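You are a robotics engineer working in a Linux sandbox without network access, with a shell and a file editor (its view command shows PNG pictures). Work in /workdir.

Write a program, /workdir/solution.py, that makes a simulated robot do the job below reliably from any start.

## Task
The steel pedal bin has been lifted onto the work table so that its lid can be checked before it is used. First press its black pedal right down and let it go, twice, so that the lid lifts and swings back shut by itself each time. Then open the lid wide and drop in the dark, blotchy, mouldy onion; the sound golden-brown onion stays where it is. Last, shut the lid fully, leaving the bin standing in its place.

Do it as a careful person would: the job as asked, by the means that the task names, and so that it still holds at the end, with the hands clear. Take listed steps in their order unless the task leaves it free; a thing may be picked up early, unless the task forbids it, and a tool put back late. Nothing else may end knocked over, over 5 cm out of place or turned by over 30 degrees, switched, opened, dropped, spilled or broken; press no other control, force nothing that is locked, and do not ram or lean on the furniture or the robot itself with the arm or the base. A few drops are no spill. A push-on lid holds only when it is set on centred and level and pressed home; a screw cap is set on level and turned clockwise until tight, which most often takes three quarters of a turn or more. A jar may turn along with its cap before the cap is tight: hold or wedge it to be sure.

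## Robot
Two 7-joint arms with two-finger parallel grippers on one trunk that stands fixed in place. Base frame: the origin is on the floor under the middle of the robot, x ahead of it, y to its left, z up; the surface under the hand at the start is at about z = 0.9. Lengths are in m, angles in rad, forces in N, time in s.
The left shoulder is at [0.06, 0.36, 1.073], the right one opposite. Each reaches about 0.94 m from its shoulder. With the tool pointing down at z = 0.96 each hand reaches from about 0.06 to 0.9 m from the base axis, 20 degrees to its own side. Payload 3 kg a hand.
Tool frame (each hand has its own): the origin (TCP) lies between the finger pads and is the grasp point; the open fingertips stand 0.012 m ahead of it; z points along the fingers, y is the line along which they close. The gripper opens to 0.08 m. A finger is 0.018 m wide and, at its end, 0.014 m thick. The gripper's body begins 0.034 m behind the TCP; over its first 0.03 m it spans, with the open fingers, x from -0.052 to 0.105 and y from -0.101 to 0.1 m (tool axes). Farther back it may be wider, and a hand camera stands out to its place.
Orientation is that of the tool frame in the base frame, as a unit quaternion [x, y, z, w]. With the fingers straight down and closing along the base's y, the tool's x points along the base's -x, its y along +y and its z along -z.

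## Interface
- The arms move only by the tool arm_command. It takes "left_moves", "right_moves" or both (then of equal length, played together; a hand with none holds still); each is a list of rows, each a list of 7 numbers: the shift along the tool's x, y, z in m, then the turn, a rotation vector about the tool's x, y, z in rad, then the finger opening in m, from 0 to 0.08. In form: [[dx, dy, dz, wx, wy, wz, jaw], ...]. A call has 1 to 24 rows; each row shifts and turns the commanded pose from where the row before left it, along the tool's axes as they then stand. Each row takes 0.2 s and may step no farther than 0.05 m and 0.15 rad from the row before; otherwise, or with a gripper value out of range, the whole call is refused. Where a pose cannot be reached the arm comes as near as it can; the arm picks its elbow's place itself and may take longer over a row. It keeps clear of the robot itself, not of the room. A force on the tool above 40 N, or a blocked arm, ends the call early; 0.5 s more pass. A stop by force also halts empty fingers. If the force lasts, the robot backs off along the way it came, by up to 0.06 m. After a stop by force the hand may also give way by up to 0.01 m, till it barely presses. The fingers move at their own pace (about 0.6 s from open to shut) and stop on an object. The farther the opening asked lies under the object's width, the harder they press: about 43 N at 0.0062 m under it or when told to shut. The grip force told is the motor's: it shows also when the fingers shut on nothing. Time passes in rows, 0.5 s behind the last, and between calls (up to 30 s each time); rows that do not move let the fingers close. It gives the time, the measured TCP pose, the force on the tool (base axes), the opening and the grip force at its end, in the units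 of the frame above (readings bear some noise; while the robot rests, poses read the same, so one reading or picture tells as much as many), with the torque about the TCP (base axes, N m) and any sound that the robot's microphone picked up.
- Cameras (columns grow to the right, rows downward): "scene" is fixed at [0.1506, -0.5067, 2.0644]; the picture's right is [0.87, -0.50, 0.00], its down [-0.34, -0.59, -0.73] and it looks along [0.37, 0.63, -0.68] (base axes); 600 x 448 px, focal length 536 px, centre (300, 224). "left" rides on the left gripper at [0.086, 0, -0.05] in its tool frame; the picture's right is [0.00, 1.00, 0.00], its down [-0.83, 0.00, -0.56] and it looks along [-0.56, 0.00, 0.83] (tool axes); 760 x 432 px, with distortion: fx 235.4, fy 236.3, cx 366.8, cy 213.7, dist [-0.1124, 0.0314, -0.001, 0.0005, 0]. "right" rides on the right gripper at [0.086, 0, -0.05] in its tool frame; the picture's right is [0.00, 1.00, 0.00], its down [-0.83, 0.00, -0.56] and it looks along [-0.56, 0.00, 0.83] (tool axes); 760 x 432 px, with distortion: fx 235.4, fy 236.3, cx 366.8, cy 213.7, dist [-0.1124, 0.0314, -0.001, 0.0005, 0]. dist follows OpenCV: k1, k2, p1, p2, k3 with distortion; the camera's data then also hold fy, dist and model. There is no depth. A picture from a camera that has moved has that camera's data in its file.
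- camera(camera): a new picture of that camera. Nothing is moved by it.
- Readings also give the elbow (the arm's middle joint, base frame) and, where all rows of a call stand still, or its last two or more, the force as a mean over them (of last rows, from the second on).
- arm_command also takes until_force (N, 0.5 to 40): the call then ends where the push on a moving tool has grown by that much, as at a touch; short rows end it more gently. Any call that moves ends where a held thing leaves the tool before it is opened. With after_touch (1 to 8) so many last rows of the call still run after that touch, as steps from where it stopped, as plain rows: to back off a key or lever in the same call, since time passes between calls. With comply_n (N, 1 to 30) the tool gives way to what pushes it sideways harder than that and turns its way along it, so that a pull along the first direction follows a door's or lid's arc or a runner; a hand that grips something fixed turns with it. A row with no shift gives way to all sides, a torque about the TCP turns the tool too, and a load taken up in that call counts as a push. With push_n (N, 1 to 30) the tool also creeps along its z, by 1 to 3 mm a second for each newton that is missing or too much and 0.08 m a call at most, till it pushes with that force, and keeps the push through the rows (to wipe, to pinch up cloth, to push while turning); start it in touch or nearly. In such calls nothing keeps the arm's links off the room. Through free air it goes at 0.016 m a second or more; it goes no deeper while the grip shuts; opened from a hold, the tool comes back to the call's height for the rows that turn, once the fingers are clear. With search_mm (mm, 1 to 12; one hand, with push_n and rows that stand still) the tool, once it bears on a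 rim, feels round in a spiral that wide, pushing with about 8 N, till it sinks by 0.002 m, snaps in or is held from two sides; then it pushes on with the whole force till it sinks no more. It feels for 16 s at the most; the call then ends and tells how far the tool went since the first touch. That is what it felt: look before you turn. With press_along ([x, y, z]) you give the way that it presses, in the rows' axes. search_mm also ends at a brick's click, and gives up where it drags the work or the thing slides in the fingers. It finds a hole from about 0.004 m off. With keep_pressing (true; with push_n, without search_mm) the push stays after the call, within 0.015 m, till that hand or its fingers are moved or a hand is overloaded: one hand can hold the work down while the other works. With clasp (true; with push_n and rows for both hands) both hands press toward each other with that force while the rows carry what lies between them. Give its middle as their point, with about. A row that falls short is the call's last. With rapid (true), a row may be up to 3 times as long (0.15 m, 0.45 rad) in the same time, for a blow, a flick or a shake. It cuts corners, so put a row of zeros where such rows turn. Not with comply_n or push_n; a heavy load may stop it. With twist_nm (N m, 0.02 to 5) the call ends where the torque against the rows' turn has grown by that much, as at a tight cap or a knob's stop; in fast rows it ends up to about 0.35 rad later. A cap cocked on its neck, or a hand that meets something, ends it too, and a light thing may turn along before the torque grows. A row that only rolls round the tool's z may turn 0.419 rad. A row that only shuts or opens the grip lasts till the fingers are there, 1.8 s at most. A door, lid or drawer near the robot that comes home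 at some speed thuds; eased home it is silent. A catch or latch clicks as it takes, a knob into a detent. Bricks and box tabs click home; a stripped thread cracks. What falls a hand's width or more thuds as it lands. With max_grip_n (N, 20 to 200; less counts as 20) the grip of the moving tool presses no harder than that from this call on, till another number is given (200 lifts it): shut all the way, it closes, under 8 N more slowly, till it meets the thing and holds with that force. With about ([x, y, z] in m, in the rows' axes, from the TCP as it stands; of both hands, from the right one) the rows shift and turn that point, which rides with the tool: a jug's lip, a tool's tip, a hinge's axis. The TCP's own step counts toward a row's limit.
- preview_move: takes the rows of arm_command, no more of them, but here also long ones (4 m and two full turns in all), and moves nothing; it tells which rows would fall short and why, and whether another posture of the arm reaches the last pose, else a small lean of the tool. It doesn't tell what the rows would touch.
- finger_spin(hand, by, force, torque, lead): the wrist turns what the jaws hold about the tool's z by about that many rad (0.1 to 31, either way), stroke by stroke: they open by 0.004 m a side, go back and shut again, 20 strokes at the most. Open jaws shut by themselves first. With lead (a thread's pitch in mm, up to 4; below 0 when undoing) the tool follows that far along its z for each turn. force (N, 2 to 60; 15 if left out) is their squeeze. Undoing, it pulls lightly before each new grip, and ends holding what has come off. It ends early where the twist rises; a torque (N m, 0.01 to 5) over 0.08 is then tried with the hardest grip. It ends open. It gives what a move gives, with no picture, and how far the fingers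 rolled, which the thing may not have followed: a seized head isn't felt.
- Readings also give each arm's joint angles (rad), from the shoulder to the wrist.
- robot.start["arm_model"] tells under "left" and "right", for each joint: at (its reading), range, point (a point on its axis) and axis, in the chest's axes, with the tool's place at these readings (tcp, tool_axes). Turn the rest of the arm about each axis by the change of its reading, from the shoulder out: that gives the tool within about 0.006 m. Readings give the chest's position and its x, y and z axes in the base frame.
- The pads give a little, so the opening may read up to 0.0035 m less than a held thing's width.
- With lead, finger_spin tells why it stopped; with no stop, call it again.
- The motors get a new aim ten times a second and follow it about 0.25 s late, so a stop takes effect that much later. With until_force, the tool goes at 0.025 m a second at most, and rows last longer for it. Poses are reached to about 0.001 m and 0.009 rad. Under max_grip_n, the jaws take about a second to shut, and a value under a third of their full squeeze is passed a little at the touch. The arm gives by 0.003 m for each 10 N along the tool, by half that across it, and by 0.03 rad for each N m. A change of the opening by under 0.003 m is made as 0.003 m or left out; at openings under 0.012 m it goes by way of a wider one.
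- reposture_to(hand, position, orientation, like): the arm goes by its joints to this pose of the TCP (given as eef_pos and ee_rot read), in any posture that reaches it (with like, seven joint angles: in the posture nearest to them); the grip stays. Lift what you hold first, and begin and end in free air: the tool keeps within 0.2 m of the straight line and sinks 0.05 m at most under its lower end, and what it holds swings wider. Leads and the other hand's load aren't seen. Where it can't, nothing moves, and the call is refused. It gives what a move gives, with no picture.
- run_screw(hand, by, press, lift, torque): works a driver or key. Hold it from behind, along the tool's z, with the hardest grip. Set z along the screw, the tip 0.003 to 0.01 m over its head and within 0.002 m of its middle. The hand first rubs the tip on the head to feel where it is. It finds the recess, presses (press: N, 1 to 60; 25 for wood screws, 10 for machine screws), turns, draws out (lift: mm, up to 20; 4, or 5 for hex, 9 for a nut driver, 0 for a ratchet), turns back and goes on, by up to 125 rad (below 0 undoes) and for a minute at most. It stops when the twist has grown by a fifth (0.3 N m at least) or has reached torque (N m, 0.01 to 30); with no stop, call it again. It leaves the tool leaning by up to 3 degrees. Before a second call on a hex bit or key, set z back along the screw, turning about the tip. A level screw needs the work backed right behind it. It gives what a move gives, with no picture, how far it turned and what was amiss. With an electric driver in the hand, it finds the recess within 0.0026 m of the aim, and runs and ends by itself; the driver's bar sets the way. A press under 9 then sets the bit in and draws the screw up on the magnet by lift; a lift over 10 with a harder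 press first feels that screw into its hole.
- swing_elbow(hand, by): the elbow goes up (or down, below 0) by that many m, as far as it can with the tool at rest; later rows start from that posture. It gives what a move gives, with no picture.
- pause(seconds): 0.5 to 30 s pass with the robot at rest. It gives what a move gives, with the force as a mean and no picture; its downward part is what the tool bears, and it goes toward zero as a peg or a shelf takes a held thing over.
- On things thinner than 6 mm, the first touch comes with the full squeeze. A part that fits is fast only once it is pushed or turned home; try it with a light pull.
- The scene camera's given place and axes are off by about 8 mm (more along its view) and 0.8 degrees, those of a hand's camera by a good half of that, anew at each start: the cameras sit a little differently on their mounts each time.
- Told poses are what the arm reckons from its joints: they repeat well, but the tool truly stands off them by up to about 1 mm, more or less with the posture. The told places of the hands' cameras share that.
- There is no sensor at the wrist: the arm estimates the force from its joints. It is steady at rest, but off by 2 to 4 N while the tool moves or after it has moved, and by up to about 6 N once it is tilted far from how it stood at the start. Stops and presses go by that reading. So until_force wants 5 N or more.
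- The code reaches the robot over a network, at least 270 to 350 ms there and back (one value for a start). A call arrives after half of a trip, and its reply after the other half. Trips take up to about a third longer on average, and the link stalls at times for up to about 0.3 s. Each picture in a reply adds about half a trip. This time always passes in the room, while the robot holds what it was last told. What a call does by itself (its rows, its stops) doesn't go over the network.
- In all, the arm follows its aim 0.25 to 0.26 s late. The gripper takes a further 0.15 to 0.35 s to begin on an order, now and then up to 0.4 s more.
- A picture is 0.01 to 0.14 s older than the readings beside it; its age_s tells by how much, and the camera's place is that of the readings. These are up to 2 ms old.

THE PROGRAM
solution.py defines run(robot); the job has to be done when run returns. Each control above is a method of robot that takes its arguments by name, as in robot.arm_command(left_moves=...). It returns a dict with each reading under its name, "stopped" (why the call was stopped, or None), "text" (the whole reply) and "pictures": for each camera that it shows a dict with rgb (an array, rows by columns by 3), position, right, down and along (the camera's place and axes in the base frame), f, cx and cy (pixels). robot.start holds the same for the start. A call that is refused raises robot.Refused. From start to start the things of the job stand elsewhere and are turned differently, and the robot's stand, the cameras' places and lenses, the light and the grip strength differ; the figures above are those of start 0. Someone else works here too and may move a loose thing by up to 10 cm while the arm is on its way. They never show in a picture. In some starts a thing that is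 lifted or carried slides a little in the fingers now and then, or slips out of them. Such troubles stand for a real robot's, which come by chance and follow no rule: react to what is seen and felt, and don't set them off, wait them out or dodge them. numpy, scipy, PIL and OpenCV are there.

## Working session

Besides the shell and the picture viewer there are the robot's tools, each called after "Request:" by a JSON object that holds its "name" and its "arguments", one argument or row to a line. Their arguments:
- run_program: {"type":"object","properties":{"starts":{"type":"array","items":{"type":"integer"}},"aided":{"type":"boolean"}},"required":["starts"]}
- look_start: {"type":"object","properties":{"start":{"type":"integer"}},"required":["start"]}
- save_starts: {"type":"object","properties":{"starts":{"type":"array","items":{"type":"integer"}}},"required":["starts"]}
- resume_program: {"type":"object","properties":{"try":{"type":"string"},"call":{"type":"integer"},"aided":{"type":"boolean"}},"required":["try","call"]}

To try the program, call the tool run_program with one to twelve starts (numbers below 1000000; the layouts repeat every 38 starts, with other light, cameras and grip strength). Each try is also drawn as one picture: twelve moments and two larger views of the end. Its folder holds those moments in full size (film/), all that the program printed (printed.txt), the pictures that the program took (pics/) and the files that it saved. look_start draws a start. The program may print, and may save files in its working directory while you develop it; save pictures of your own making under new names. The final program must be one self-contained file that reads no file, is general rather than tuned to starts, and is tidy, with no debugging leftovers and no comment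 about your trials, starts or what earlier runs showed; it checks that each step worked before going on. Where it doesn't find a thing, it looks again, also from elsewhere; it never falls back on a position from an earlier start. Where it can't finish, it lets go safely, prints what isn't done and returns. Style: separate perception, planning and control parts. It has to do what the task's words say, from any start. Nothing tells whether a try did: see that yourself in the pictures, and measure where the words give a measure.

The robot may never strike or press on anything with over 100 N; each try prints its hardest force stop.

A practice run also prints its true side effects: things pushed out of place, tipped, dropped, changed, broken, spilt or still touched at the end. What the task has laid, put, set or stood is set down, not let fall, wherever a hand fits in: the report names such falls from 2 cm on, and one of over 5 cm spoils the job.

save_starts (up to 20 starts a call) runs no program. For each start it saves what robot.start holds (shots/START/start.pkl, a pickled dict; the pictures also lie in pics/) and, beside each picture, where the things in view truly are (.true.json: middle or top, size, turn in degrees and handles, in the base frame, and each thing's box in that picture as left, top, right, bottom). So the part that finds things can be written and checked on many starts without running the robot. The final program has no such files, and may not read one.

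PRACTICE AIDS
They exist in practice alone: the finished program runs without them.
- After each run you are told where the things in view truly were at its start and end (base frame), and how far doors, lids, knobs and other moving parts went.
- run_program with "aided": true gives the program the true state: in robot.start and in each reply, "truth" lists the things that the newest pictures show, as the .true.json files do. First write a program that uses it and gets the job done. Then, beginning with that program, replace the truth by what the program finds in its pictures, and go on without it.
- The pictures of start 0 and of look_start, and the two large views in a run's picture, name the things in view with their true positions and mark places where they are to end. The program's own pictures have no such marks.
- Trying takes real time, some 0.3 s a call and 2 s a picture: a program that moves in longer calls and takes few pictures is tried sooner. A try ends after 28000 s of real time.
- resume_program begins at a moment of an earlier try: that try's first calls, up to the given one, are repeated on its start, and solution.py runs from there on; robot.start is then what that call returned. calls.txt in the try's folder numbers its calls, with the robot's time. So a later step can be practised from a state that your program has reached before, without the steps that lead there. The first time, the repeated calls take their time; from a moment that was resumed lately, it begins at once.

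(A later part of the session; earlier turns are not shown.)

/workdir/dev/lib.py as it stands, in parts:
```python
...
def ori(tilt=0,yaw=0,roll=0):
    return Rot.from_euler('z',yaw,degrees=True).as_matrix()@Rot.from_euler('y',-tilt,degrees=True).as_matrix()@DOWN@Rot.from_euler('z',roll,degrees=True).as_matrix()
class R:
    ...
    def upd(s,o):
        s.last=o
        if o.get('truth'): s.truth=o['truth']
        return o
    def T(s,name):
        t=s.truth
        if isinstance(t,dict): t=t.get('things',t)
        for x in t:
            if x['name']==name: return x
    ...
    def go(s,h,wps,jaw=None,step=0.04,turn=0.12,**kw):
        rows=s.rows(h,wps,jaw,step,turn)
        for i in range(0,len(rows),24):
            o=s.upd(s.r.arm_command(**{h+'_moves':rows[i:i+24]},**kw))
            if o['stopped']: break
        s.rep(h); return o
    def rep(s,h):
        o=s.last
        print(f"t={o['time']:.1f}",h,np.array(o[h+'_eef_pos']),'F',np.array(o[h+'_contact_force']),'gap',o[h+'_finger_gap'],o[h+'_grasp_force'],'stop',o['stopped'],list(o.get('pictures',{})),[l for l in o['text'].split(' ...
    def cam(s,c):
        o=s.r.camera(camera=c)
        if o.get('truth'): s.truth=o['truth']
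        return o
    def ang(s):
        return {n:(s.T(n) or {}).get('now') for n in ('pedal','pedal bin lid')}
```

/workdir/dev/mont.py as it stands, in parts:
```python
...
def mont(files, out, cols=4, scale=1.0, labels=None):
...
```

View /workdir/dev/m1.png

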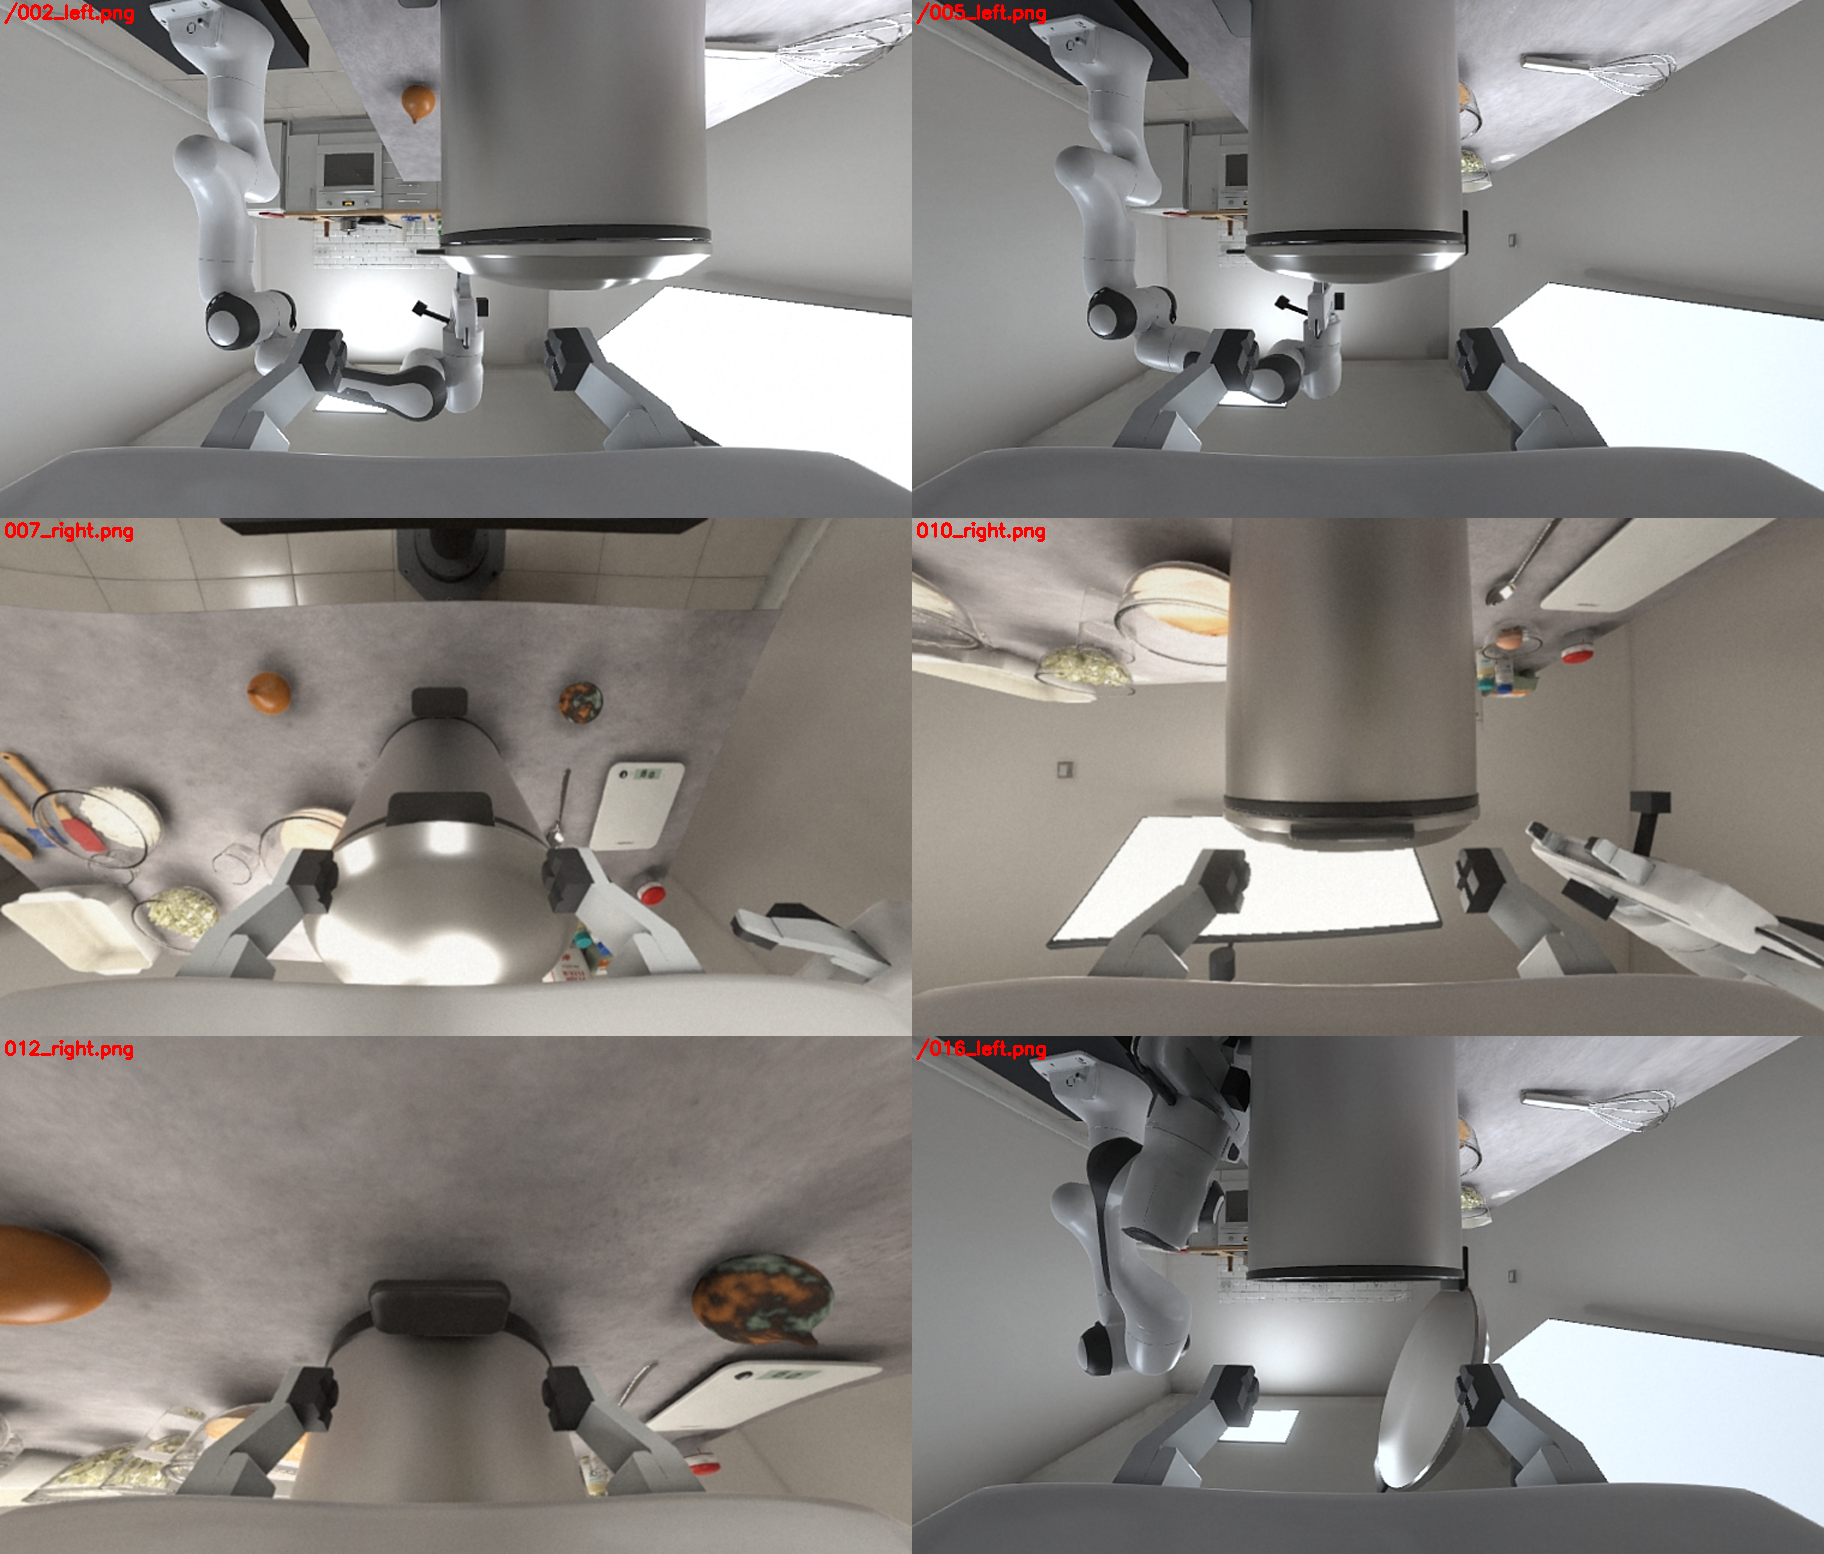

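```bash
cd /workdir; cat > dev/cam.py <<'E'
import json, cv2, numpy as np
def load(f):
    d=json.load(open(f[:-4]+'.json')); d={k:(np.array(v) if isinstance(v,list) else v) for k,v in d.items()}
    d['rgb']=cv2.imread(f)[:,:,::-1].copy(); return d
def proj(c,P):
    P=np.asarray(P,float); q=(P-c['position'])@np.array([c['right'],c['down'],c['along']]).T
    x=q[...,0]/q[...,2]; y=q[...,1]/q[...,2]
    if 'dist' in c:
        k1,k2,p1,p2,k3=c['dist']; r=x*x+y*y; s=1+k1*r+k2*r*r+k3*r**3
        x,y=x*s+2*p1*x*y+p2*(r+2*x*x), y*s+p1*(r+2*y*y)+2*p2*x*y
    return np.stack([c['f']*x+c['cx'],c.get('fy',c['f'])*y+c['cy']],-1)
def ortho(c,o,u,v,w,h,res,grid=0.01):
    a,b=np.meshgrid(np.arange(int(w/res))*res,np.arange(int(h/res))*res)
    P=np.array(o)+a[...,None]*np.array(u)+b[...,None]*np.array(v)
    m=proj(c,P).astype(np.float32)
    im=cv2.remap(c['rgb'][:,:,::-1],m[...,0],m[...,1],cv2.INTER_CUBIC)
    if grid:
        ov=im.copy()
        for k in range(int(w/grid)+1): cv2.line(ov,(round(k*grid/res),0),(round(k*grid/res),9999),(0,0,255) if k%5==0 else (0,255,0),1)
        for k in range(int(h/grid)+1): cv2.line(ov,(0,round(k*grid/res)),(9999,round(k*grid/res)),(0,0,255) if k%5==0 else (0,255,0),1)
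        im=cv2.addWeighted(im,0.75,ov,0.25,0)
    return im
E
python3 - <<'E'
import sys; sys.path.insert(0,'dev')
from cam import *; from mont import mont
d='runs/004_start2/pics/'
cx,cy=0.65,-0.05
a=ortho(load(d+'002_left.png'),(cx-0.2,cy,1.3),(1,0,0),(0,0,-1),0.25,0.1,0.0003)
b=ortho(load(d+'005_left.png'),(cx-0.05,cy,1.3),(1,0,0),(0,0,-1),0.25,0.1,0.0003)
c=ortho(load(d+'007_right.png'),(cx-0.2,cy-0.1,1.253),(0,1,0),(1,0,0),0.2,0.1,0.0003)
e=ortho(load(d+'012_right.png'),(cx-0.2,cy-0.1,0.944),(0,1,0),(1,0,0),0.2,0.1,0.0003)
f=ortho(load(d+'007_right.png'),(cx-0.2,cy-0.1,0.944),(0,1,0),(1,0,0),0.2,0.1,0.0003)
g=ortho(load(d+'010_right.png'),(cx-0.125,cy-0.1,1.3),(0,1,0),(0,0,-1),0.2,0.1,0.0003)
mont([a,b,c,g,e,f],'dev/m1.png',2,1)
print(load(d+'002_left.png')['position'],load(d+'010_right.png')['position'])
E
```

```text
[0.5314 0.2304 1.2515] [ 0.3604 -0.0507  1.2167]
```

View /workdir/dev/m1.png

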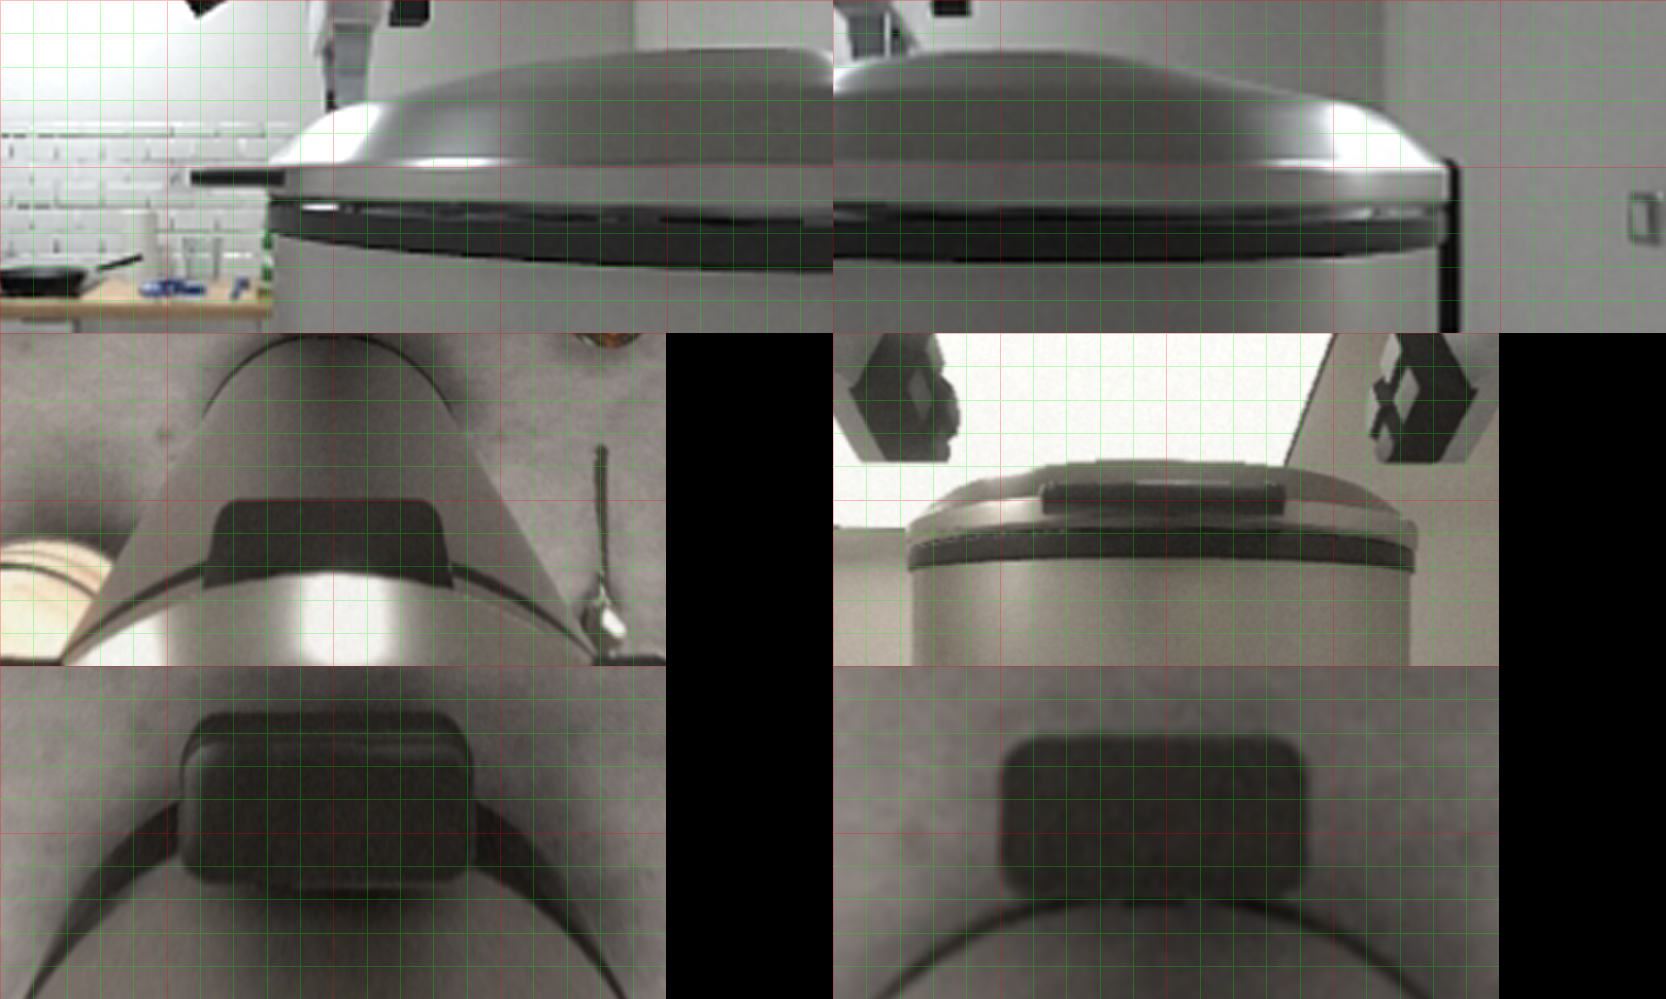

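```bash
cd /workdir; cat > dev/e3.py <<'E'
def run(robot):
    r=R(robot)
    c=np.array(r.T('pedal bin')['centre']); H=np.array([c[0]+0.125,c[1],1.249])
    E=np.array([-0.009,0,0.012])
    def wp(th,u,pitch,w=0,v=0,yaw=0):
        t=np.radians(th); P=H+u*np.array([-np.cos(t),0,np.sin(t)])+w*np.array([np.sin(t),0,np.cos(t)])+[0,v,0]
        M=ori(90-pitch,yaw); return P-M@E,M
    def show(tag):
        o=r.cam('left'); b=r.T('pedal bin'); print(tag,r.ang(),b['centre'],b['tilt'],r.last['right_joint angles'],o['text'][5:])
    r.go('right',[((0.36,-0.3,1.33),ori(20)),wp(0,0.33,20,-0.02)],jaw=0)
    r.go('right',[wp(0,0.258,20,-0.02)],step=0.015)
    show('under')
    for th,p in [(0,20),(10,20),(20,20),(30,15),(40,10),(50,5),(60,0),(65,0)]:
        r.go('right',[wp(th,0.26,p)],step=0.012); show(f'th {th}')
    for u in [0.255,0.25,0.245,0.24,0.235,0.23,0.22,0.21,0.19,0.17,0.15]:
        o=r.go('right',[wp(65,u,0)],step=0.005,until_force=8); show(f'u {u}')
        if o['stopped']: return
    for th in [72,78,82,85,88,91,94]:
        r.go('right',[wp(th,0.15,0)],step=0.008); show(f'th {th}')
    r.go('right',[wp(40,0.2,0)]); show('back')
    r.upd(robot.pause(seconds=2)); show('later'); r.cam('scene');r.cam('right')
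E
cat dev/lib.py dev/e3.py > solution.py
```

```text
(no output)
```

Request:
{"name": "run_program", "arguments": {
  "starts": [2],
  "aided": true
}}

```text
start 2: the program ran to its end; ended at 44 s after 41 calls; force stops 0; side effects: bin lid is still touched; picture: runs/005_start2/film.png
truly, at the start (base frame, m): pedal middle [0.5, -0.05, 0.939], turned to -0.0 degrees (shut 0.0, open 6.0); pedal bin lid middle [0.649, -0.05, 1.263], turned to -0.0 degrees (shut 0.0, open 94.0); mouldy onion middle [0.5, 0.2, 0.939], turned -90.0 degrees; pedal bin middle [0.65, -0.05, 1.072], turned -90.0 degrees; onion middle [0.48, -0.35, 0.939], turned -90.0 degrees; kitchen scale tare button middle [0.644, 0.325, 0.919], slid to -0.0 (shut 0.0, open 0.002); kitchen scale middle [0.73, 0.38, 0.909], turned -90.0 degrees; large glass mixing bowl middle [0.8, -0.3, 0.952], turned -90.0 degrees
truly, at the end (base frame, m): pedal middle [0.501, -0.05, 0.939], turned to -0.0 degrees (shut 0.0, open 6.0); pedal bin lid middle [0.733, -0.05, 1.368], turned to 63.6 degrees (shut 0.0, open 94.0); mouldy onion middle [0.5, 0.2, 0.939], turned -90.0 degrees; pedal bin middle [0.651, -0.05, 1.072], turned -90.0 degrees; kitchen scale tare button middle [0.644, 0.325, 0.919], slid to -0.0 (shut 0.0, open 0.002); kitchen scale middle [0.73, 0.38, 0.909], turned -90.0 degrees
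truly, parts that move: pedal turns from 0 (shut) to 6 (open) degrees: -0 at the start, -0 to -0 on the way, -0 at the end; pedal bin lid turns from 0 (shut) to 94 (open) degrees: -0 at the start, -0 to 65.8 on the way, 63.6 at the end; kitchen scale tare button slides from 0 (shut) to 2 (open) mm: -0 at the start, -0 to -0 on the way, -0 at the end
, 1.072] 0 [-1.182, -0.675, 1.262, 1.782, -0.106, 0.024, 0.745] 
t=23.6 right [ 0.6542 -0.0502  1.4714] F [ 2.7 -0.3 -0.8] gap 0.0 18.7 stop None [] []
u 0.255 {'pedal': -0.0, 'pedal bin lid': 64.6} [0.65, -0.05, 1.072] 0 [-1.18, -0.675, 1.265, 1.789, -0.105, 0.024, 0.747] 
t=25.4 right [ 0.6582 -0.05    1.4665] F [ 1.5 -1.5 -0.8] gap 0.0 18.9 stop None [] []
u 0.25 {'pedal': -0.0, 'pedal bin lid': 65.5} [0.65, -0.05, 1.072] 0 [-1.199, -0.679, 1.279, 1.789, -0.103, 0.016, 0.752] 
t=26.9 right [ 0.6591 -0.0498  1.462 ] F [ 0.7 -2.7 -0.3] gap 0.0 18.7 stop None [] []
u 0.245 {'pedal': -0.0, 'pedal bin lid': 65.5} [0.65, -0.05, 1.072] 0 [-1.204, -0.688, 1.283, 1.798, -0.106, 0.002, 0.752] 
t=28.6 right [ 0.662  -0.0503  1.4577] F [ 0.7 -2.3 -0.9] gap 0.0 19.1 stop None [] []
u 0.24 {'pedal': -0.0, 'pedal bin lid': 65.6} [0.65, -0.05, 1.072] 0 [-1.218, -0.696, 1.292, 1.803, -0.099, -0.014, 0.763] 
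t=30.3 right [ 0.6633 -0.05    1.4527] F [ 2.  -2.1 -0.3] gap 0.0 18.3 stop None [] []
u 0.235 {'pedal': -0.0, 'pedal bin lid': 65.4} [0.65, -0.05, 1.072] 0 [-1.225, -0.703, 1.297, 1.81, -0.098, -0.023, 0.768] 
t=31.9 right [ 0.6653 -0.0503  1.4486] F [ 1.6 -1.7 -0.3] gap 0.0 19.3 stop None [] []
u 0.23 {'pedal': -0.0, 'pedal bin lid': 65.5} [0.65, -0.05, 1.072] 0 [-1.23, -0.7, 1.307, 1.812, -0.096, -0.023, 0.77] 
t=33.8 right [ 0.6708 -0.0501  1.4399] F [ 2.4 -0.9 -0.3] gap 0.0 19.0 stop None [] []
u 0.22 {'pedal': -0.0, 'pedal bin lid': 65.8} [0.65, -0.05, 1.072] 0 [-1.257, -0.719, 1.323, 1.815, -0.089, -0.033, 0.785] 
t=35.8 right [ 0.6741 -0.0501  1.4295] F [-0.4 -1.5  0.7] gap 0.0 18.6 stop None [] []
u 0.21 {'pedal': -0.0, 'pedal bin lid': 65.5} [0.65, -0.05, 1.072] 0 [-1.271, -0.726, 1.339, 1.831, -0.089, -0.065, 0.789] 
t=37.9 right [ 0.6829 -0.0492  1.4121] F [-0.6 -0.7 -0.8] gap 0.0 19.1 stop None [] []
u 0.19 {'pedal': -0.0, 'pedal bin lid': 65.8} [0.65, -0.05, 1.072] 0 [-1.312, -0.75, 1.374, 1.84, -0.079, -0.094, 0.806] 
t=40.0 right [ 0.6911 -0.0501  1.3942] F [-0.4 -0.7 -0.2] gap 0.0 18.4 stop None [] []
u 0.17 {'pedal': -0.0, 'pedal bin lid': 65.8} [0.65, -0.05, 1.072] 0 [-1.349, -0.775, 1.403, 1.852, -0.066, -0.129, 0.824] 
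t=42.9 right [ 0.6833 -0.0528  1.3988] F [ 0.4 -0.3 -1.1] gap 0.0 18.3 stop stopped in row 4 (right hand): the arm was blocked (forearm on something outside); the commanded pose is now the measured one [] []
u 0.15 {'pedal': -0.0, 'pedal bin lid': 63.6} [0.651, -0.05, 1.072] 0 [-1.316, -0.773, 1.375, 1.876, -0.065, -0.136, 0.819]
```

```bash
cd /workdir; head -22 runs/005_start2/printed.txt
```

```text
t=3.7 right [ 0.4301 -0.0505  1.2249] F [ 1.2 -1.5 -1. ] gap 0.0 18.5 stop None [] []
t=5.6 right [ 0.5026 -0.0496  1.2251] F [ 2.2 -0.9 -0.3] gap 0.0 19.0 stop None [] []
under {'pedal': -0.0, 'pedal bin lid': -0.0} [0.65, -0.05, 1.072] 0 [-0.529, -0.883, 1.086, 2.529, 0.016, 0.047, 0.801] 
t=7.3 right [ 0.5007 -0.0499  1.2442] F [ 2.2 -1.1 -3.1] gap 0.0 18.9 stop None [] []
th 0 {'pedal': -0.0, 'pedal bin lid': 0.2} [0.65, -0.05, 1.072] 0 [-0.499, -0.878, 1.04, 2.505, 0.01, 0.089, 0.775] 
t=9.4 right [ 0.5046 -0.05    1.289 ] F [ 0.6 -1.  -2.5] gap 0.0 19.0 stop None [] []
th 10 {'pedal': -0.0, 'pedal bin lid': 9.8} [0.65, -0.05, 1.072] 0 [-0.476, -0.852, 0.969, 2.419, -0.005, 0.173, 0.721] 
t=11.6 right [ 0.5166 -0.0502  1.3345] F [ 0.7 -1.  -2.5] gap 0.0 18.9 stop None [] []
th 20 {'pedal': -0.0, 'pedal bin lid': 19.7} [0.65, -0.05, 1.072] 0 [-0.482, -0.794, 0.92, 2.3, -0.017, 0.26, 0.67] 
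t=13.7 right [ 0.5359 -0.0498  1.3725] F [-0.1 -0.8 -1.7] gap 0.0 18.9 stop None [] []
th 30 {'pedal': -0.0, 'pedal bin lid': 29.5} [0.65, -0.05, 1.072] 0 [-0.572, -0.777, 0.941, 2.22, -0.045, 0.206, 0.67] 
t=15.9 right [ 0.5619 -0.0495  1.4102] F [ 2.6  0.8 -1.4] gap 0.0 18.9 stop None [] []
th 40 {'pedal': -0.0, 'pedal bin lid': 39.7} [0.65, -0.05, 1.072] 0 [-0.703, -0.752, 0.991, 2.119, -0.066, 0.143, 0.691] 
t=18.1 right [ 0.5952 -0.05    1.4399] F [ 0.4 -1.8 -1.7] gap 0.0 18.9 stop None [] []
th 50 {'pedal': -0.0, 'pedal bin lid': 49.6} [0.65, -0.05, 1.072] 0 [-0.876, -0.726, 1.077, 2.004, -0.089, 0.079, 0.714] 
t=20.2 right [ 0.633  -0.0496  1.4653] F [ 0.7  0.  -1.6] gap 0.0 18.6 stop None [] []
th 60 {'pedal': -0.0, 'pedal bin lid': 59.7} [0.65, -0.05, 1.072] 0 [-1.091, -0.714, 1.194, 1.869, -0.098, 0.003, 0.75] 
t=22.1 right [ 0.6537 -0.0502  1.4754] F [ 2.5 -0.5 -2.8] gap 0.0 18.3 stop None [] []
th 65 {'pedal': -0.0, 'pedal bin lid': 64.6} [0.65, -0.05, 1.072] 0 [-1.182, -0.675, 1.262, 1.782, -0.106, 0.024, 0.745] 
t=23.6 right [ 0.6542 -0.0502  1.4714] F [ 2.7 -0.3 -0.8] gap 0.0 18.7 stop None [] []
u 0.255 {'pedal': -0.0, 'pedal bin lid': 64.6} [0.65, -0.05, 1.072] 0 [-1.18, -0.675, 1.265, 1.789, -0.105, 0.024, 0.747] 
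t=25.4 right [ 0.6582 -0.05    1.4665] F [ 1.5 -1.5 -0.8] gap 0.0 18.9 stop None [] []
```

View /workdir/runs/005_start2/film.png

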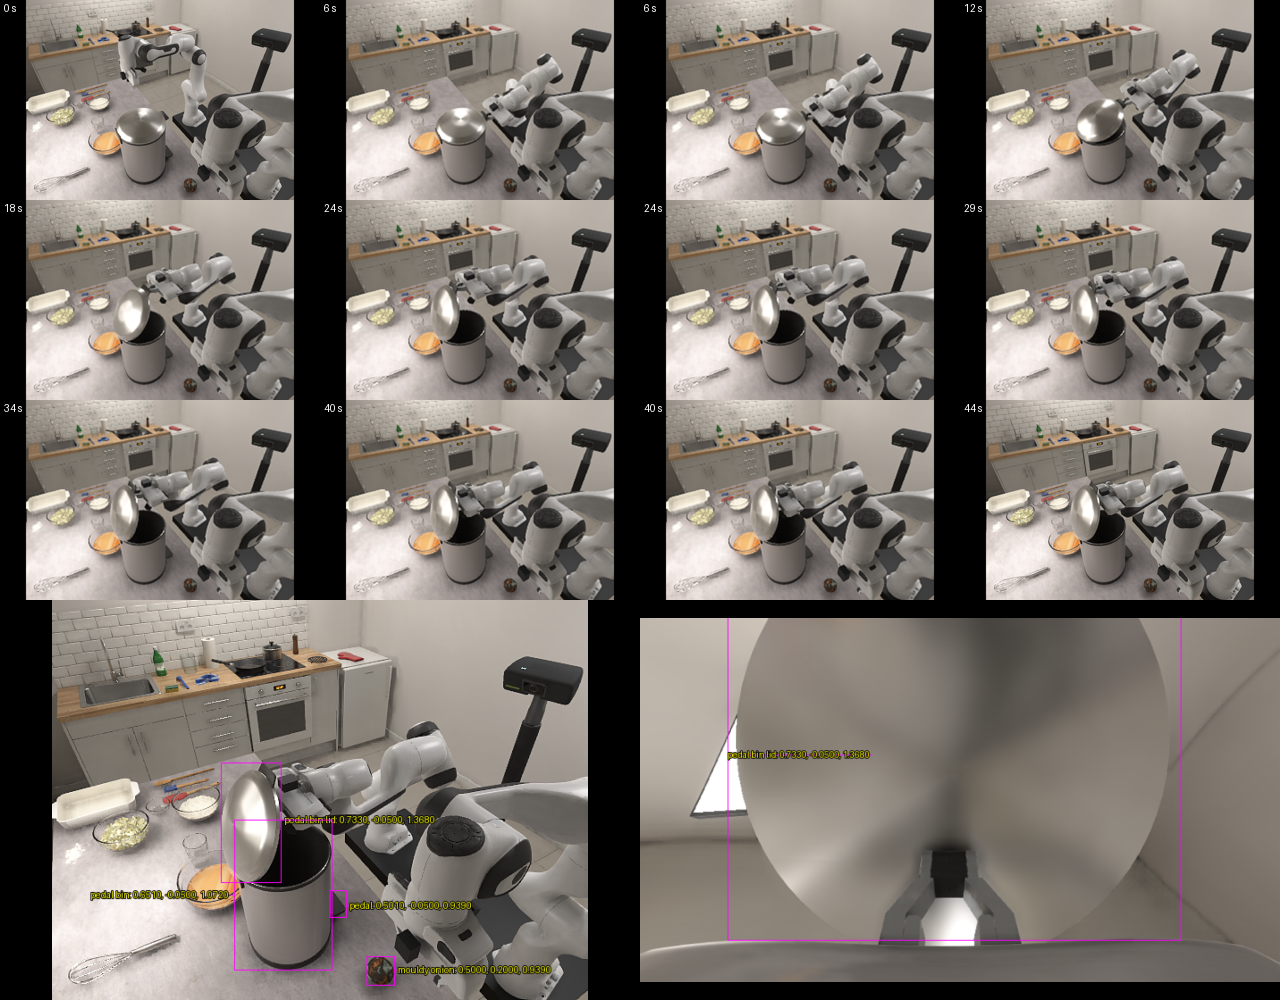

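```bash
cd /workdir; cat > dev/e4.py <<'E'
def run(robot):
    r=R(robot)
    c=np.array(r.T('pedal bin')['centre']); H=np.array([c[0]+0.125,c[1],1.249])
    E=np.array([-0.009,0,0.012])
    def lid(th,u,v=0,w=0):
        t=np.radians(th); return H+u*np.array([-np.cos(t),0,np.sin(t)])+w*np.array([np.sin(t),0,np.cos(t)])+[0,v,0]
    def wp(th,u,pitch,w=0,v=0,yaw=0):
        M=ori(90-pitch,yaw); return lid(th,u,v,w)-M@E,M
    def show(tag,cam='left'):
        o=r.cam(cam); b=r.T('pedal bin'); print('  ',tag,r.ang(),b['centre'],b['tilt'],r.last['right_joint angles'],r.last['right_elbow'],o['text'][5:])
    r.go('right',[((0.33,-0.3,1.33),ori(20)),wp(0,0.31,30,-0.02)],jaw=0)
    r.go('right',[wp(0,0.258,30,-0.02)],step=0.015)
    show('under')
    r.go('right',[wp(th,0.26,p) for th,p in [(0,30),(10,30),(20,25),(30,20),(40,15),(50,8),(60,0)]],step=0.016); show('60')
    r.go('right',[wp(th,u,0,-0.004*(u<0.25),v,y) for th,u,v,y in [(64,0.25,0,0),(68,0.23,0,0),(74,0.21,-0.015,0),(82,0.2,-0.03,0),(88,0.2,-0.03,0)]],step=0.012); show('88')
    r.upd(robot.pause(seconds=1)); r.rep('right'); show('later')
    r.go('right',[wp(88,0.2,0,-0.1,-0.08)]); show('back','right')
    psi=55
    def cage(th,l,n=0):
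        return lid(th,0.125,-0.125+l,n),ori(90,psi)
    rows=r.rows('right',[(lid(94,0.17,-0.2,-0.12),ori(90,30)),cage(94,-0.045,-0.02),cage(94,0.022),cage(60,0.022)],step=1,turn=3)
    o=robot.preview_move(right_moves=rows); print(o)
    r.go('right',[(lid(94,0.17,-0.2,-0.12),ori(90,30)),cage(94,-0.045,-0.02)]); show('pre','right'); r.cam('scene')
    r.go('right',[cage(94,0.022)],step=0.012); show('cage','right'); r.cam('scene')
    for th in (85,75,65,55):
        r.go('right',[cage(th,0.022)],step=0.008); show(f'th {th}')
    r.go('right',[cage(55,-0.1)],step=0.02); show('out')
    r.upd(robot.pause(seconds=1)); r.rep('right'); show('later')
E
cat dev/lib.py dev/e4.py > solution.py
```

```text
(no output)
```

Request:
{"name": "run_program", "arguments": {
  "starts": [1,3],
  "aided": true
}}

```text
start 1: the program ran to its end; ended at 42 s after 30 calls; force stops 0; side effects: none; picture: runs/006_start1/film.png
truly, at the start (base frame, m): pedal middle [0.6, -0.1, 0.939], turned to -0.0 degrees (shut 0.0, open 6.0); pedal bin lid middle [0.749, -0.1, 1.263], turned to -0.0 degrees (shut 0.0, open 94.0); mouldy onion middle [0.6, 0.15, 0.939], turned -90.0 degrees; pedal bin middle [0.75, -0.1, 1.072], turned -90.0 degrees; onion middle [0.58, -0.4, 0.939], turned -90.0 degrees; kitchen scale tare button middle [0.744, 0.275, 0.919], slid to -0.0 (shut 0.0, open 0.002)
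truly, at the end (base frame, m): pedal middle [0.617, -0.116, 0.939], turned to -0.0 degrees (shut 0.0, open 6.0); pedal bin lid middle [0.897, -0.077, 1.376], turned to 87.2 degrees (shut 0.0, open 94.0); mouldy onion middle [0.6, 0.15, 0.939], turned -90.0 degrees; pedal bin middle [0.765, -0.095, 1.072], turned -82.0 degrees; large glass mixing bowl middle [0.9, -0.35, 0.952], turned -90.0 degrees; kitchen scale tare button middle [0.744, 0.275, 0.919], slid to -0.0 (shut 0.0, open 0.002)
truly, parts that move: pedal turns from 0 (shut) to 6 (open) degrees: -0 at the start, -0 to -0 on the way, -0 at the end; pedal bin lid turns from 0 (shut) to 94 (open) degrees: -0 at the start, -0 to 87.8 on the way, 87.2 at the end; kitchen scale tare button slides from 0 (shut) to 2 (open) mm: -0 at the start, -0 to -0 on the way, -0 at the end
 'moves': 'turns', 'axis': [0.0, 1.0, 0.0], 'pivot': [0.875, -0.1, 1.249], 'now': 87.8, 'shut_open': [0.0, 94.0]}, {'name': 'mouldy onion', 'centre': [0.6, 0.15, 0.939], 'size': [0.073, 0.073, 0.077], 'yaw': -90.0, 'tilt': 0, 'foot_top_z': [0.9, 0.977]}, {'name': 'pedal bin', 'centre': [0.75, -0.1, 1.072], 'size': [0.25, 0.25, 0.345], 'yaw': -90.0, 'tilt': 0, 'foot_top_z': [0.9, 1.245]}, {'name': 'kitchen scale tare button', 'centre': [0.744, 0.275, 0.919], 'handles': [[0.744, 0.275, 0.921]], 'moves': 'slides', 'axis': [0.0, 0.0, -1.0], 'now': -0.0, 'shut_open': [0.0, 0.002]}], 'pictures': {}}
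t=24.9 right [ 0.8636 -0.2705  1.3744] F [ 1.5  2.2 -1.8] gap 0.0 20.6 stop None [] []
   pre {'pedal': -0.0, 'pedal bin lid': 87.8} [0.75, -0.1, 1.072] 0 [-2.566, -0.745, 2.002, 1.127, 2.225, 1.347, -1.513] [0.302, -0.2921, 1.2821] 
t=27.9 right [ 0.8833 -0.2061  1.3746] F [ 2.5 -2.6  0.6] gap 0.0 20.7 stop None [] []
   cage {'pedal': -0.0, 'pedal bin lid': 86.9} [0.765, -0.095, 1.072] 0 [-2.56, -0.834, 2.019, 0.969, 2.267, 1.22, -1.445] [0.3172, -0.2799, 1.2589] 
t=30.5 right [ 0.8637 -0.1992  1.3733] F [ 1.3  2.9 -0.1] gap 0.0 20.8 stop None [] []
   th 85 {'pedal': -0.0, 'pedal bin lid': 87.2} [0.765, -0.095, 1.072] 0 [-2.456, -0.759, 1.993, 1.121, 2.232, 1.244, -1.503] [0.2951, -0.265, 1.279] 
t=32.6 right [ 0.8435 -0.204   1.3695] F [ 0.7  1.9 -1. ] gap 0.0 21.3 stop None [] []
   th 75 {'pedal': -0.0, 'pedal bin lid': 87.2} [0.765, -0.095, 1.072] 0 [-2.354, -0.682, 1.953, 1.264, 2.189, 1.257, -1.56] [0.2722, -0.2559, 1.2989] 
t=34.6 right [ 0.8223 -0.2023  1.3618] F [ 1.5  1.5 -1.7] gap 0.0 20.8 stop None [] []
   th 65 {'pedal': -0.0, 'pedal bin lid': 87.2} [0.765, -0.095, 1.072] 0 [-2.255, -0.613, 1.916, 1.393, 2.154, 1.265, -1.62] [0.2491, -0.251, 1.316] 
t=36.5 right [ 0.8034 -0.203   1.3516] F [ 1.7  1.5 -0.9] gap 0.0 20.5 stop None [] []
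   th 55 {'pedal': -0.0, 'pedal bin lid': 87.2} [0.765, -0.095, 1.072] 0 [-2.168, -0.527, 1.902, 1.51, 2.108, 1.236, -1.689] [0.2269, -0.253, 1.3329] 
t=39.3 right [ 0.803  -0.3247  1.3515] F [ 1.4  3.2 -0.9] gap 0.0 20.9 stop None [] []
   out {'pedal': -0.0, 'pedal bin lid': 87.2} [0.765, -0.095, 1.072] 0 [-2.407, -0.559, 1.899, 1.487, 2.11, 1.475, -1.672] [0.2531, -0.2911, 1.3269] 
t=41.6 right [ 0.8031 -0.3251  1.3515] F [ 1.7  3.1 -0.6] gap 0.0 20.7 stop None [] []
   later {'pedal': -0.0, 'pedal bin lid': 87.2} [0.765, -0.095, 1.072] 0 [-2.407, -0.559, 1.899, 1.487, 2.11, 1.475, -1.672] [0.2531, -0.2911, 1.3269]

start 3: the program ran to its end; ended at 42 s after 30 calls; force stops 0; side effects: none; picture: runs/006_start3/film.png
truly, at the start (base frame, m): pedal middle [0.4, -0.15, 0.939], turned to -0.0 degrees (shut 0.0, open 6.0); pedal bin lid middle [0.549, -0.15, 1.263], turned to -0.0 degrees (shut 0.0, open 94.0); mouldy onion middle [0.4, 0.1, 0.939], turned -90.0 degrees; pedal bin middle [0.55, -0.15, 1.072], turned -90.0 degrees; large glass mixing bowl middle [0.7, -0.4, 0.952], turned -90.0 degrees; kitchen scale middle [0.63, 0.28, 0.909], turned -90.0 degrees; kitchen scale tare button middle [0.544, 0.225, 0.919], slid to -0.0 (shut 0.0, open 0.002); onion middle [0.38, -0.45, 0.939], turned -90.0 degrees; drinking glass middle [0.714, -0.578, 0.954], turned -90.0 degrees
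truly, at the end (base frame, m): pedal middle [0.417, -0.166, 0.939], turned to -0.0 degrees (shut 0.0, open 6.0); pedal bin lid middle [0.697, -0.125, 1.376], turned to 86.9 degrees (shut 0.0, open 94.0); mouldy onion middle [0.4, 0.1, 0.939], turned -90.0 degrees; pedal bin middle [0.566, -0.144, 1.072], turned -82.0 degrees; kitchen scale middle [0.63, 0.28, 0.909], turned -90.0 degrees; kitchen scale tare button middle [0.544, 0.225, 0.919], slid to -0.0 (shut 0.0, open 0.002); large glass mixing bowl middle [0.7, -0.4, 0.952], turned -90.0 degrees
truly, parts that move: pedal turns from 0 (shut) to 6 (open) degrees: -0 at the start, -0 to -0 on the way, -0 at the end; pedal bin lid turns from 0 (shut) to 94 (open) degrees: -0 at the start, -0 to 87.8 on the way, 86.9 at the end; kitchen scale tare button slides from 0 (shut) to 2 (open) mm: -0 at the start, -0 to -0 on the way, -0 at the end
'centre': [0.4, 0.1, 0.939], 'size': [0.073, 0.073, 0.077], 'yaw': -90.0, 'tilt': 0, 'foot_top_z': [0.9, 0.977]}, {'name': 'pedal bin', 'centre': [0.55, -0.15, 1.072], 'size': [0.25, 0.25, 0.345], 'yaw': -90.0, 'tilt': 0, 'foot_top_z': [0.9, 1.245]}, {'name': 'kitchen scale', 'centre': [0.63, 0.28, 0.909], 'size': [0.17, 0.22, 0.018], 'yaw': -90.0, 'tilt': 0, 'foot_top_z': [0.9, 0.918]}, {'name': 'kitchen scale tare button', 'centre': [0.544, 0.225, 0.919], 'handles': [[0.544, 0.225, 0.921]], 'moves': 'slides', 'axis': [0.0, 0.0, -1.0], 'now': -0.0, 'shut_open': [0.0, 0.002]}], 'pictures': {}}
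t=23.1 right [ 0.6619 -0.3216  1.3764] F [ 2.2 -0.3  0.8] gap 0.0 25.0 stop None [] []
   pre {'pedal': -0.0, 'pedal bin lid': 87.8} [0.55, -0.15, 1.072] 0 [1.808, -1.515, -1.094, 2.016, -0.799, 0.45, -0.457] [0.205, -0.6469, 1.1281] 
t=26.4 right [ 0.6836 -0.2549  1.3741] F [ 1.7 -5.8  2.6] gap 0.0 25.3 stop None [] []
   cage {'pedal': -0.0, 'pedal bin lid': 86.7} [0.566, -0.144, 1.072] 0 [1.93, -1.407, -1.173, 1.969, -0.86, 0.312, -0.374] [0.2391, -0.6199, 1.156] 
t=29.7 right [ 0.6656 -0.2498  1.372 ] F [ 1.2 -0.4  2.5] gap 0.0 25.2 stop None [] []
   th 85 {'pedal': -0.0, 'pedal bin lid': 86.9} [0.566, -0.144, 1.072] 0 [1.887, -1.395, -1.171, 2.032, -0.867, 0.286, -0.342] [0.227, -0.627, 1.1601] 
t=31.7 right [ 0.6423 -0.2527  1.3698] F [ 4.1 -1.5  3.5] gap 0.0 24.7 stop None [] []
   th 75 {'pedal': -0.0, 'pedal bin lid': 86.9} [0.566, -0.144, 1.072] 0 [1.824, -1.403, -1.155, 2.11, -0.867, 0.272, -0.323] [0.2101, -0.6369, 1.159] 
t=33.8 right [ 0.6225 -0.2529  1.3623] F [ 3.7 -1.5  3.8] gap 0.0 24.7 stop None [] []
   th 65 {'pedal': -0.0, 'pedal bin lid': 86.9} [0.566, -0.144, 1.072] 0 [1.761, -1.393, -1.155, 2.187, -0.881, 0.232, -0.29] [0.1921, -0.6452, 1.1619] 
t=35.8 right [ 0.6038 -0.2533  1.3515] F [ 2.2 -1.3  3.1] gap 0.0 25.1 stop None [] []
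   th 55 {'pedal': -0.0, 'pedal bin lid': 86.9} [0.566, -0.144, 1.072] 0 [1.71, -1.407, -1.157, 2.26, -0.888, 0.209, -0.279] [0.1779, -0.653, 1.1569] 
t=38.6 right [ 0.6029 -0.3753  1.3522] F [3.6 1.  2.6] gap 0.0 25.1 stop None [] []
   out {'pedal': -0.0, 'pedal bin lid': 86.9} [0.566, -0.144, 1.072] 0 [1.531, -1.532, -1.087, 2.225, -0.532, 0.445, -0.649] [0.12, -0.6769, 1.123] 
t=41.0 right [ 0.603  -0.3751  1.3522] F [3.5 1.  2.5] gap 0.0 25.6 stop None [] []
   later {'pedal': -0.0, 'pedal bin lid': 86.9} [0.566, -0.144, 1.072] 0 [1.531, -1.532, -1.089, 2.225, -0.534, 0.443, -0.648] [0.1199, -0.6771, 1.1241]
```

```bash
cd /workdir; grep -o "^{'stopped.*'truth'" runs/006_start1/printed.txt | cut -c1-900;  grep -o "^{'stopped.*'truth'" runs/006_start3/printed.txt | cut -c1-900; head -9 runs/006_start3/printed.txt | cut -c1-200;  head -9 runs/006_start1/printed.txt | cut -c1-200
sed -i "s/print(o)$/print(o['text'])/; s/cage(94,-0.045,-0.02)\]); show('pre'/cage(94,-0.045,-0.02)],jaw=0.08); show('pre'/; s/(88,0.2,-0.03,0)\]\]/(88,0.2,-0.03,0),(92,0.2,-0.03,0)]]/; s/for th in (85,75,65,55)/for th in (85,80,75,65,55)/" dev/e4.py; cat dev/lib.py dev/e4.py > solution.py
```

```text
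{'stopped': None, 'text': 'every row is in reach', 'every row is in reach': '', 'truth'
{'stopped': None, 'text': 'every row is in reach', 'every row is in reach': '', 'truth'
t=3.5 right [ 0.3506 -0.1501  1.2264] F [-0.9 -1.1  2.3] gap 0.0 24.7 stop None [] []
t=5.1 right [ 0.4019 -0.1503  1.2276] F [-0.6  0.9  2.6] gap 0.0 25.0 stop None [] []
   under {'pedal': -0.0, 'pedal bin lid': -0.0} [0.55, -0.15, 1.072] 0 [-0.002, -1.094, 0.623, 2.824, 0.084, 0.353, 0.543] [-0.19, -0.311, 1.2781] 
t=10.6 right [ 0.5326 -0.1501  1.4657] F [-0.2 -0.9  2.3] gap 0.0 25.2 stop None [] []
   60 {'pedal': -0.0, 'pedal bin lid': 59.6} [0.55, -0.15, 1.072] 0 [-0.562, -0.785, 0.719, 2.283, -0.063, -0.068, 0.546] [-0.063, -0.2178, 1.34] 
t=14.3 right [ 0.6524 -0.1803  1.4399] F [ 1.2 -0.1  3.5] gap 0.0 25.3 stop None [] []
   88 {'pedal': -0.0, 'pedal bin lid': 87.8} [0.55, -0.15, 1.072] 0 [-1.005, -0.538, 1.047, 2.073, -0.094, -0.223, 0.552] [0.0529, -0.2149, 1.3662] 
t=16.7 right [ 0.6524 -0.1804  1.4397] F [ 1.4 -0.2  3.5] gap 0.0 25.4 stop None [] []
   later {'pedal': -0.0, 'pedal bin lid': 87.8} [0.55, -0.15, 1.072] 0 [-1.005, -0.538, 1.047, 2.075, -0.094, -0.223, 0.552] [0.0521, -0.2151, 1.365] 
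t=3.7 right [ 0.5491 -0.1002  1.2273] F [ 0.5 -0.1 -2. ] gap 0.0 20.8 stop None [] []
t=5.3 right [ 0.6026 -0.0994  1.227 ] F [ 0.3 -0.6 -1. ] gap 0.0 20.0 stop None [] []
   under {'pedal': -0.0, 'pedal bin lid': -0.0} [0.75, -0.1, 1.072] 0 [-0.691, -0.496, 1.052, 2.314, -0.232, 0.122, 0.745] [0.017, -0.2322, 1.37] 
t=10.7 right [ 0.7326 -0.1012  1.4659] F [ 0.2 -0.2 -2.6] gap 0.0 21.3 stop None [] []
   60 {'pedal': -0.0, 'pedal bin lid': 59.6} [0.75, -0.1, 1.072] 0 [-1.55, -0.538, 1.539, 1.614, -0.335, -0.035, 0.876] [0.1389, -0.199, 1.3461] 
t=14.5 right [ 0.852  -0.1292  1.4397] F [ 0.8 -0.3 -1.5] gap 0.0 21.1 stop None [] []
   88 {'pedal': -0.0, 'pedal bin lid': 87.8} [0.75, -0.1, 1.072] 0 [-2.3, -0.651, 2.19, 1.133, -0.222, 0.023, 0.742] [0.263, -0.2331, 1.295] 
t=16.8 right [ 0.8521 -0.1291  1.4394] F [ 0.9 -0.4 -1.7] gap 0.0 20.5 stop None [] []
   later {'pedal': -0.0, 'pedal bin lid': 87.8} [0.75, -0.1, 1.072] 0 [-2.299, -0.651, 2.189, 1.134, -0.222, 0.021, 0.742] [0.263, -0.2331, 1.295] 
```

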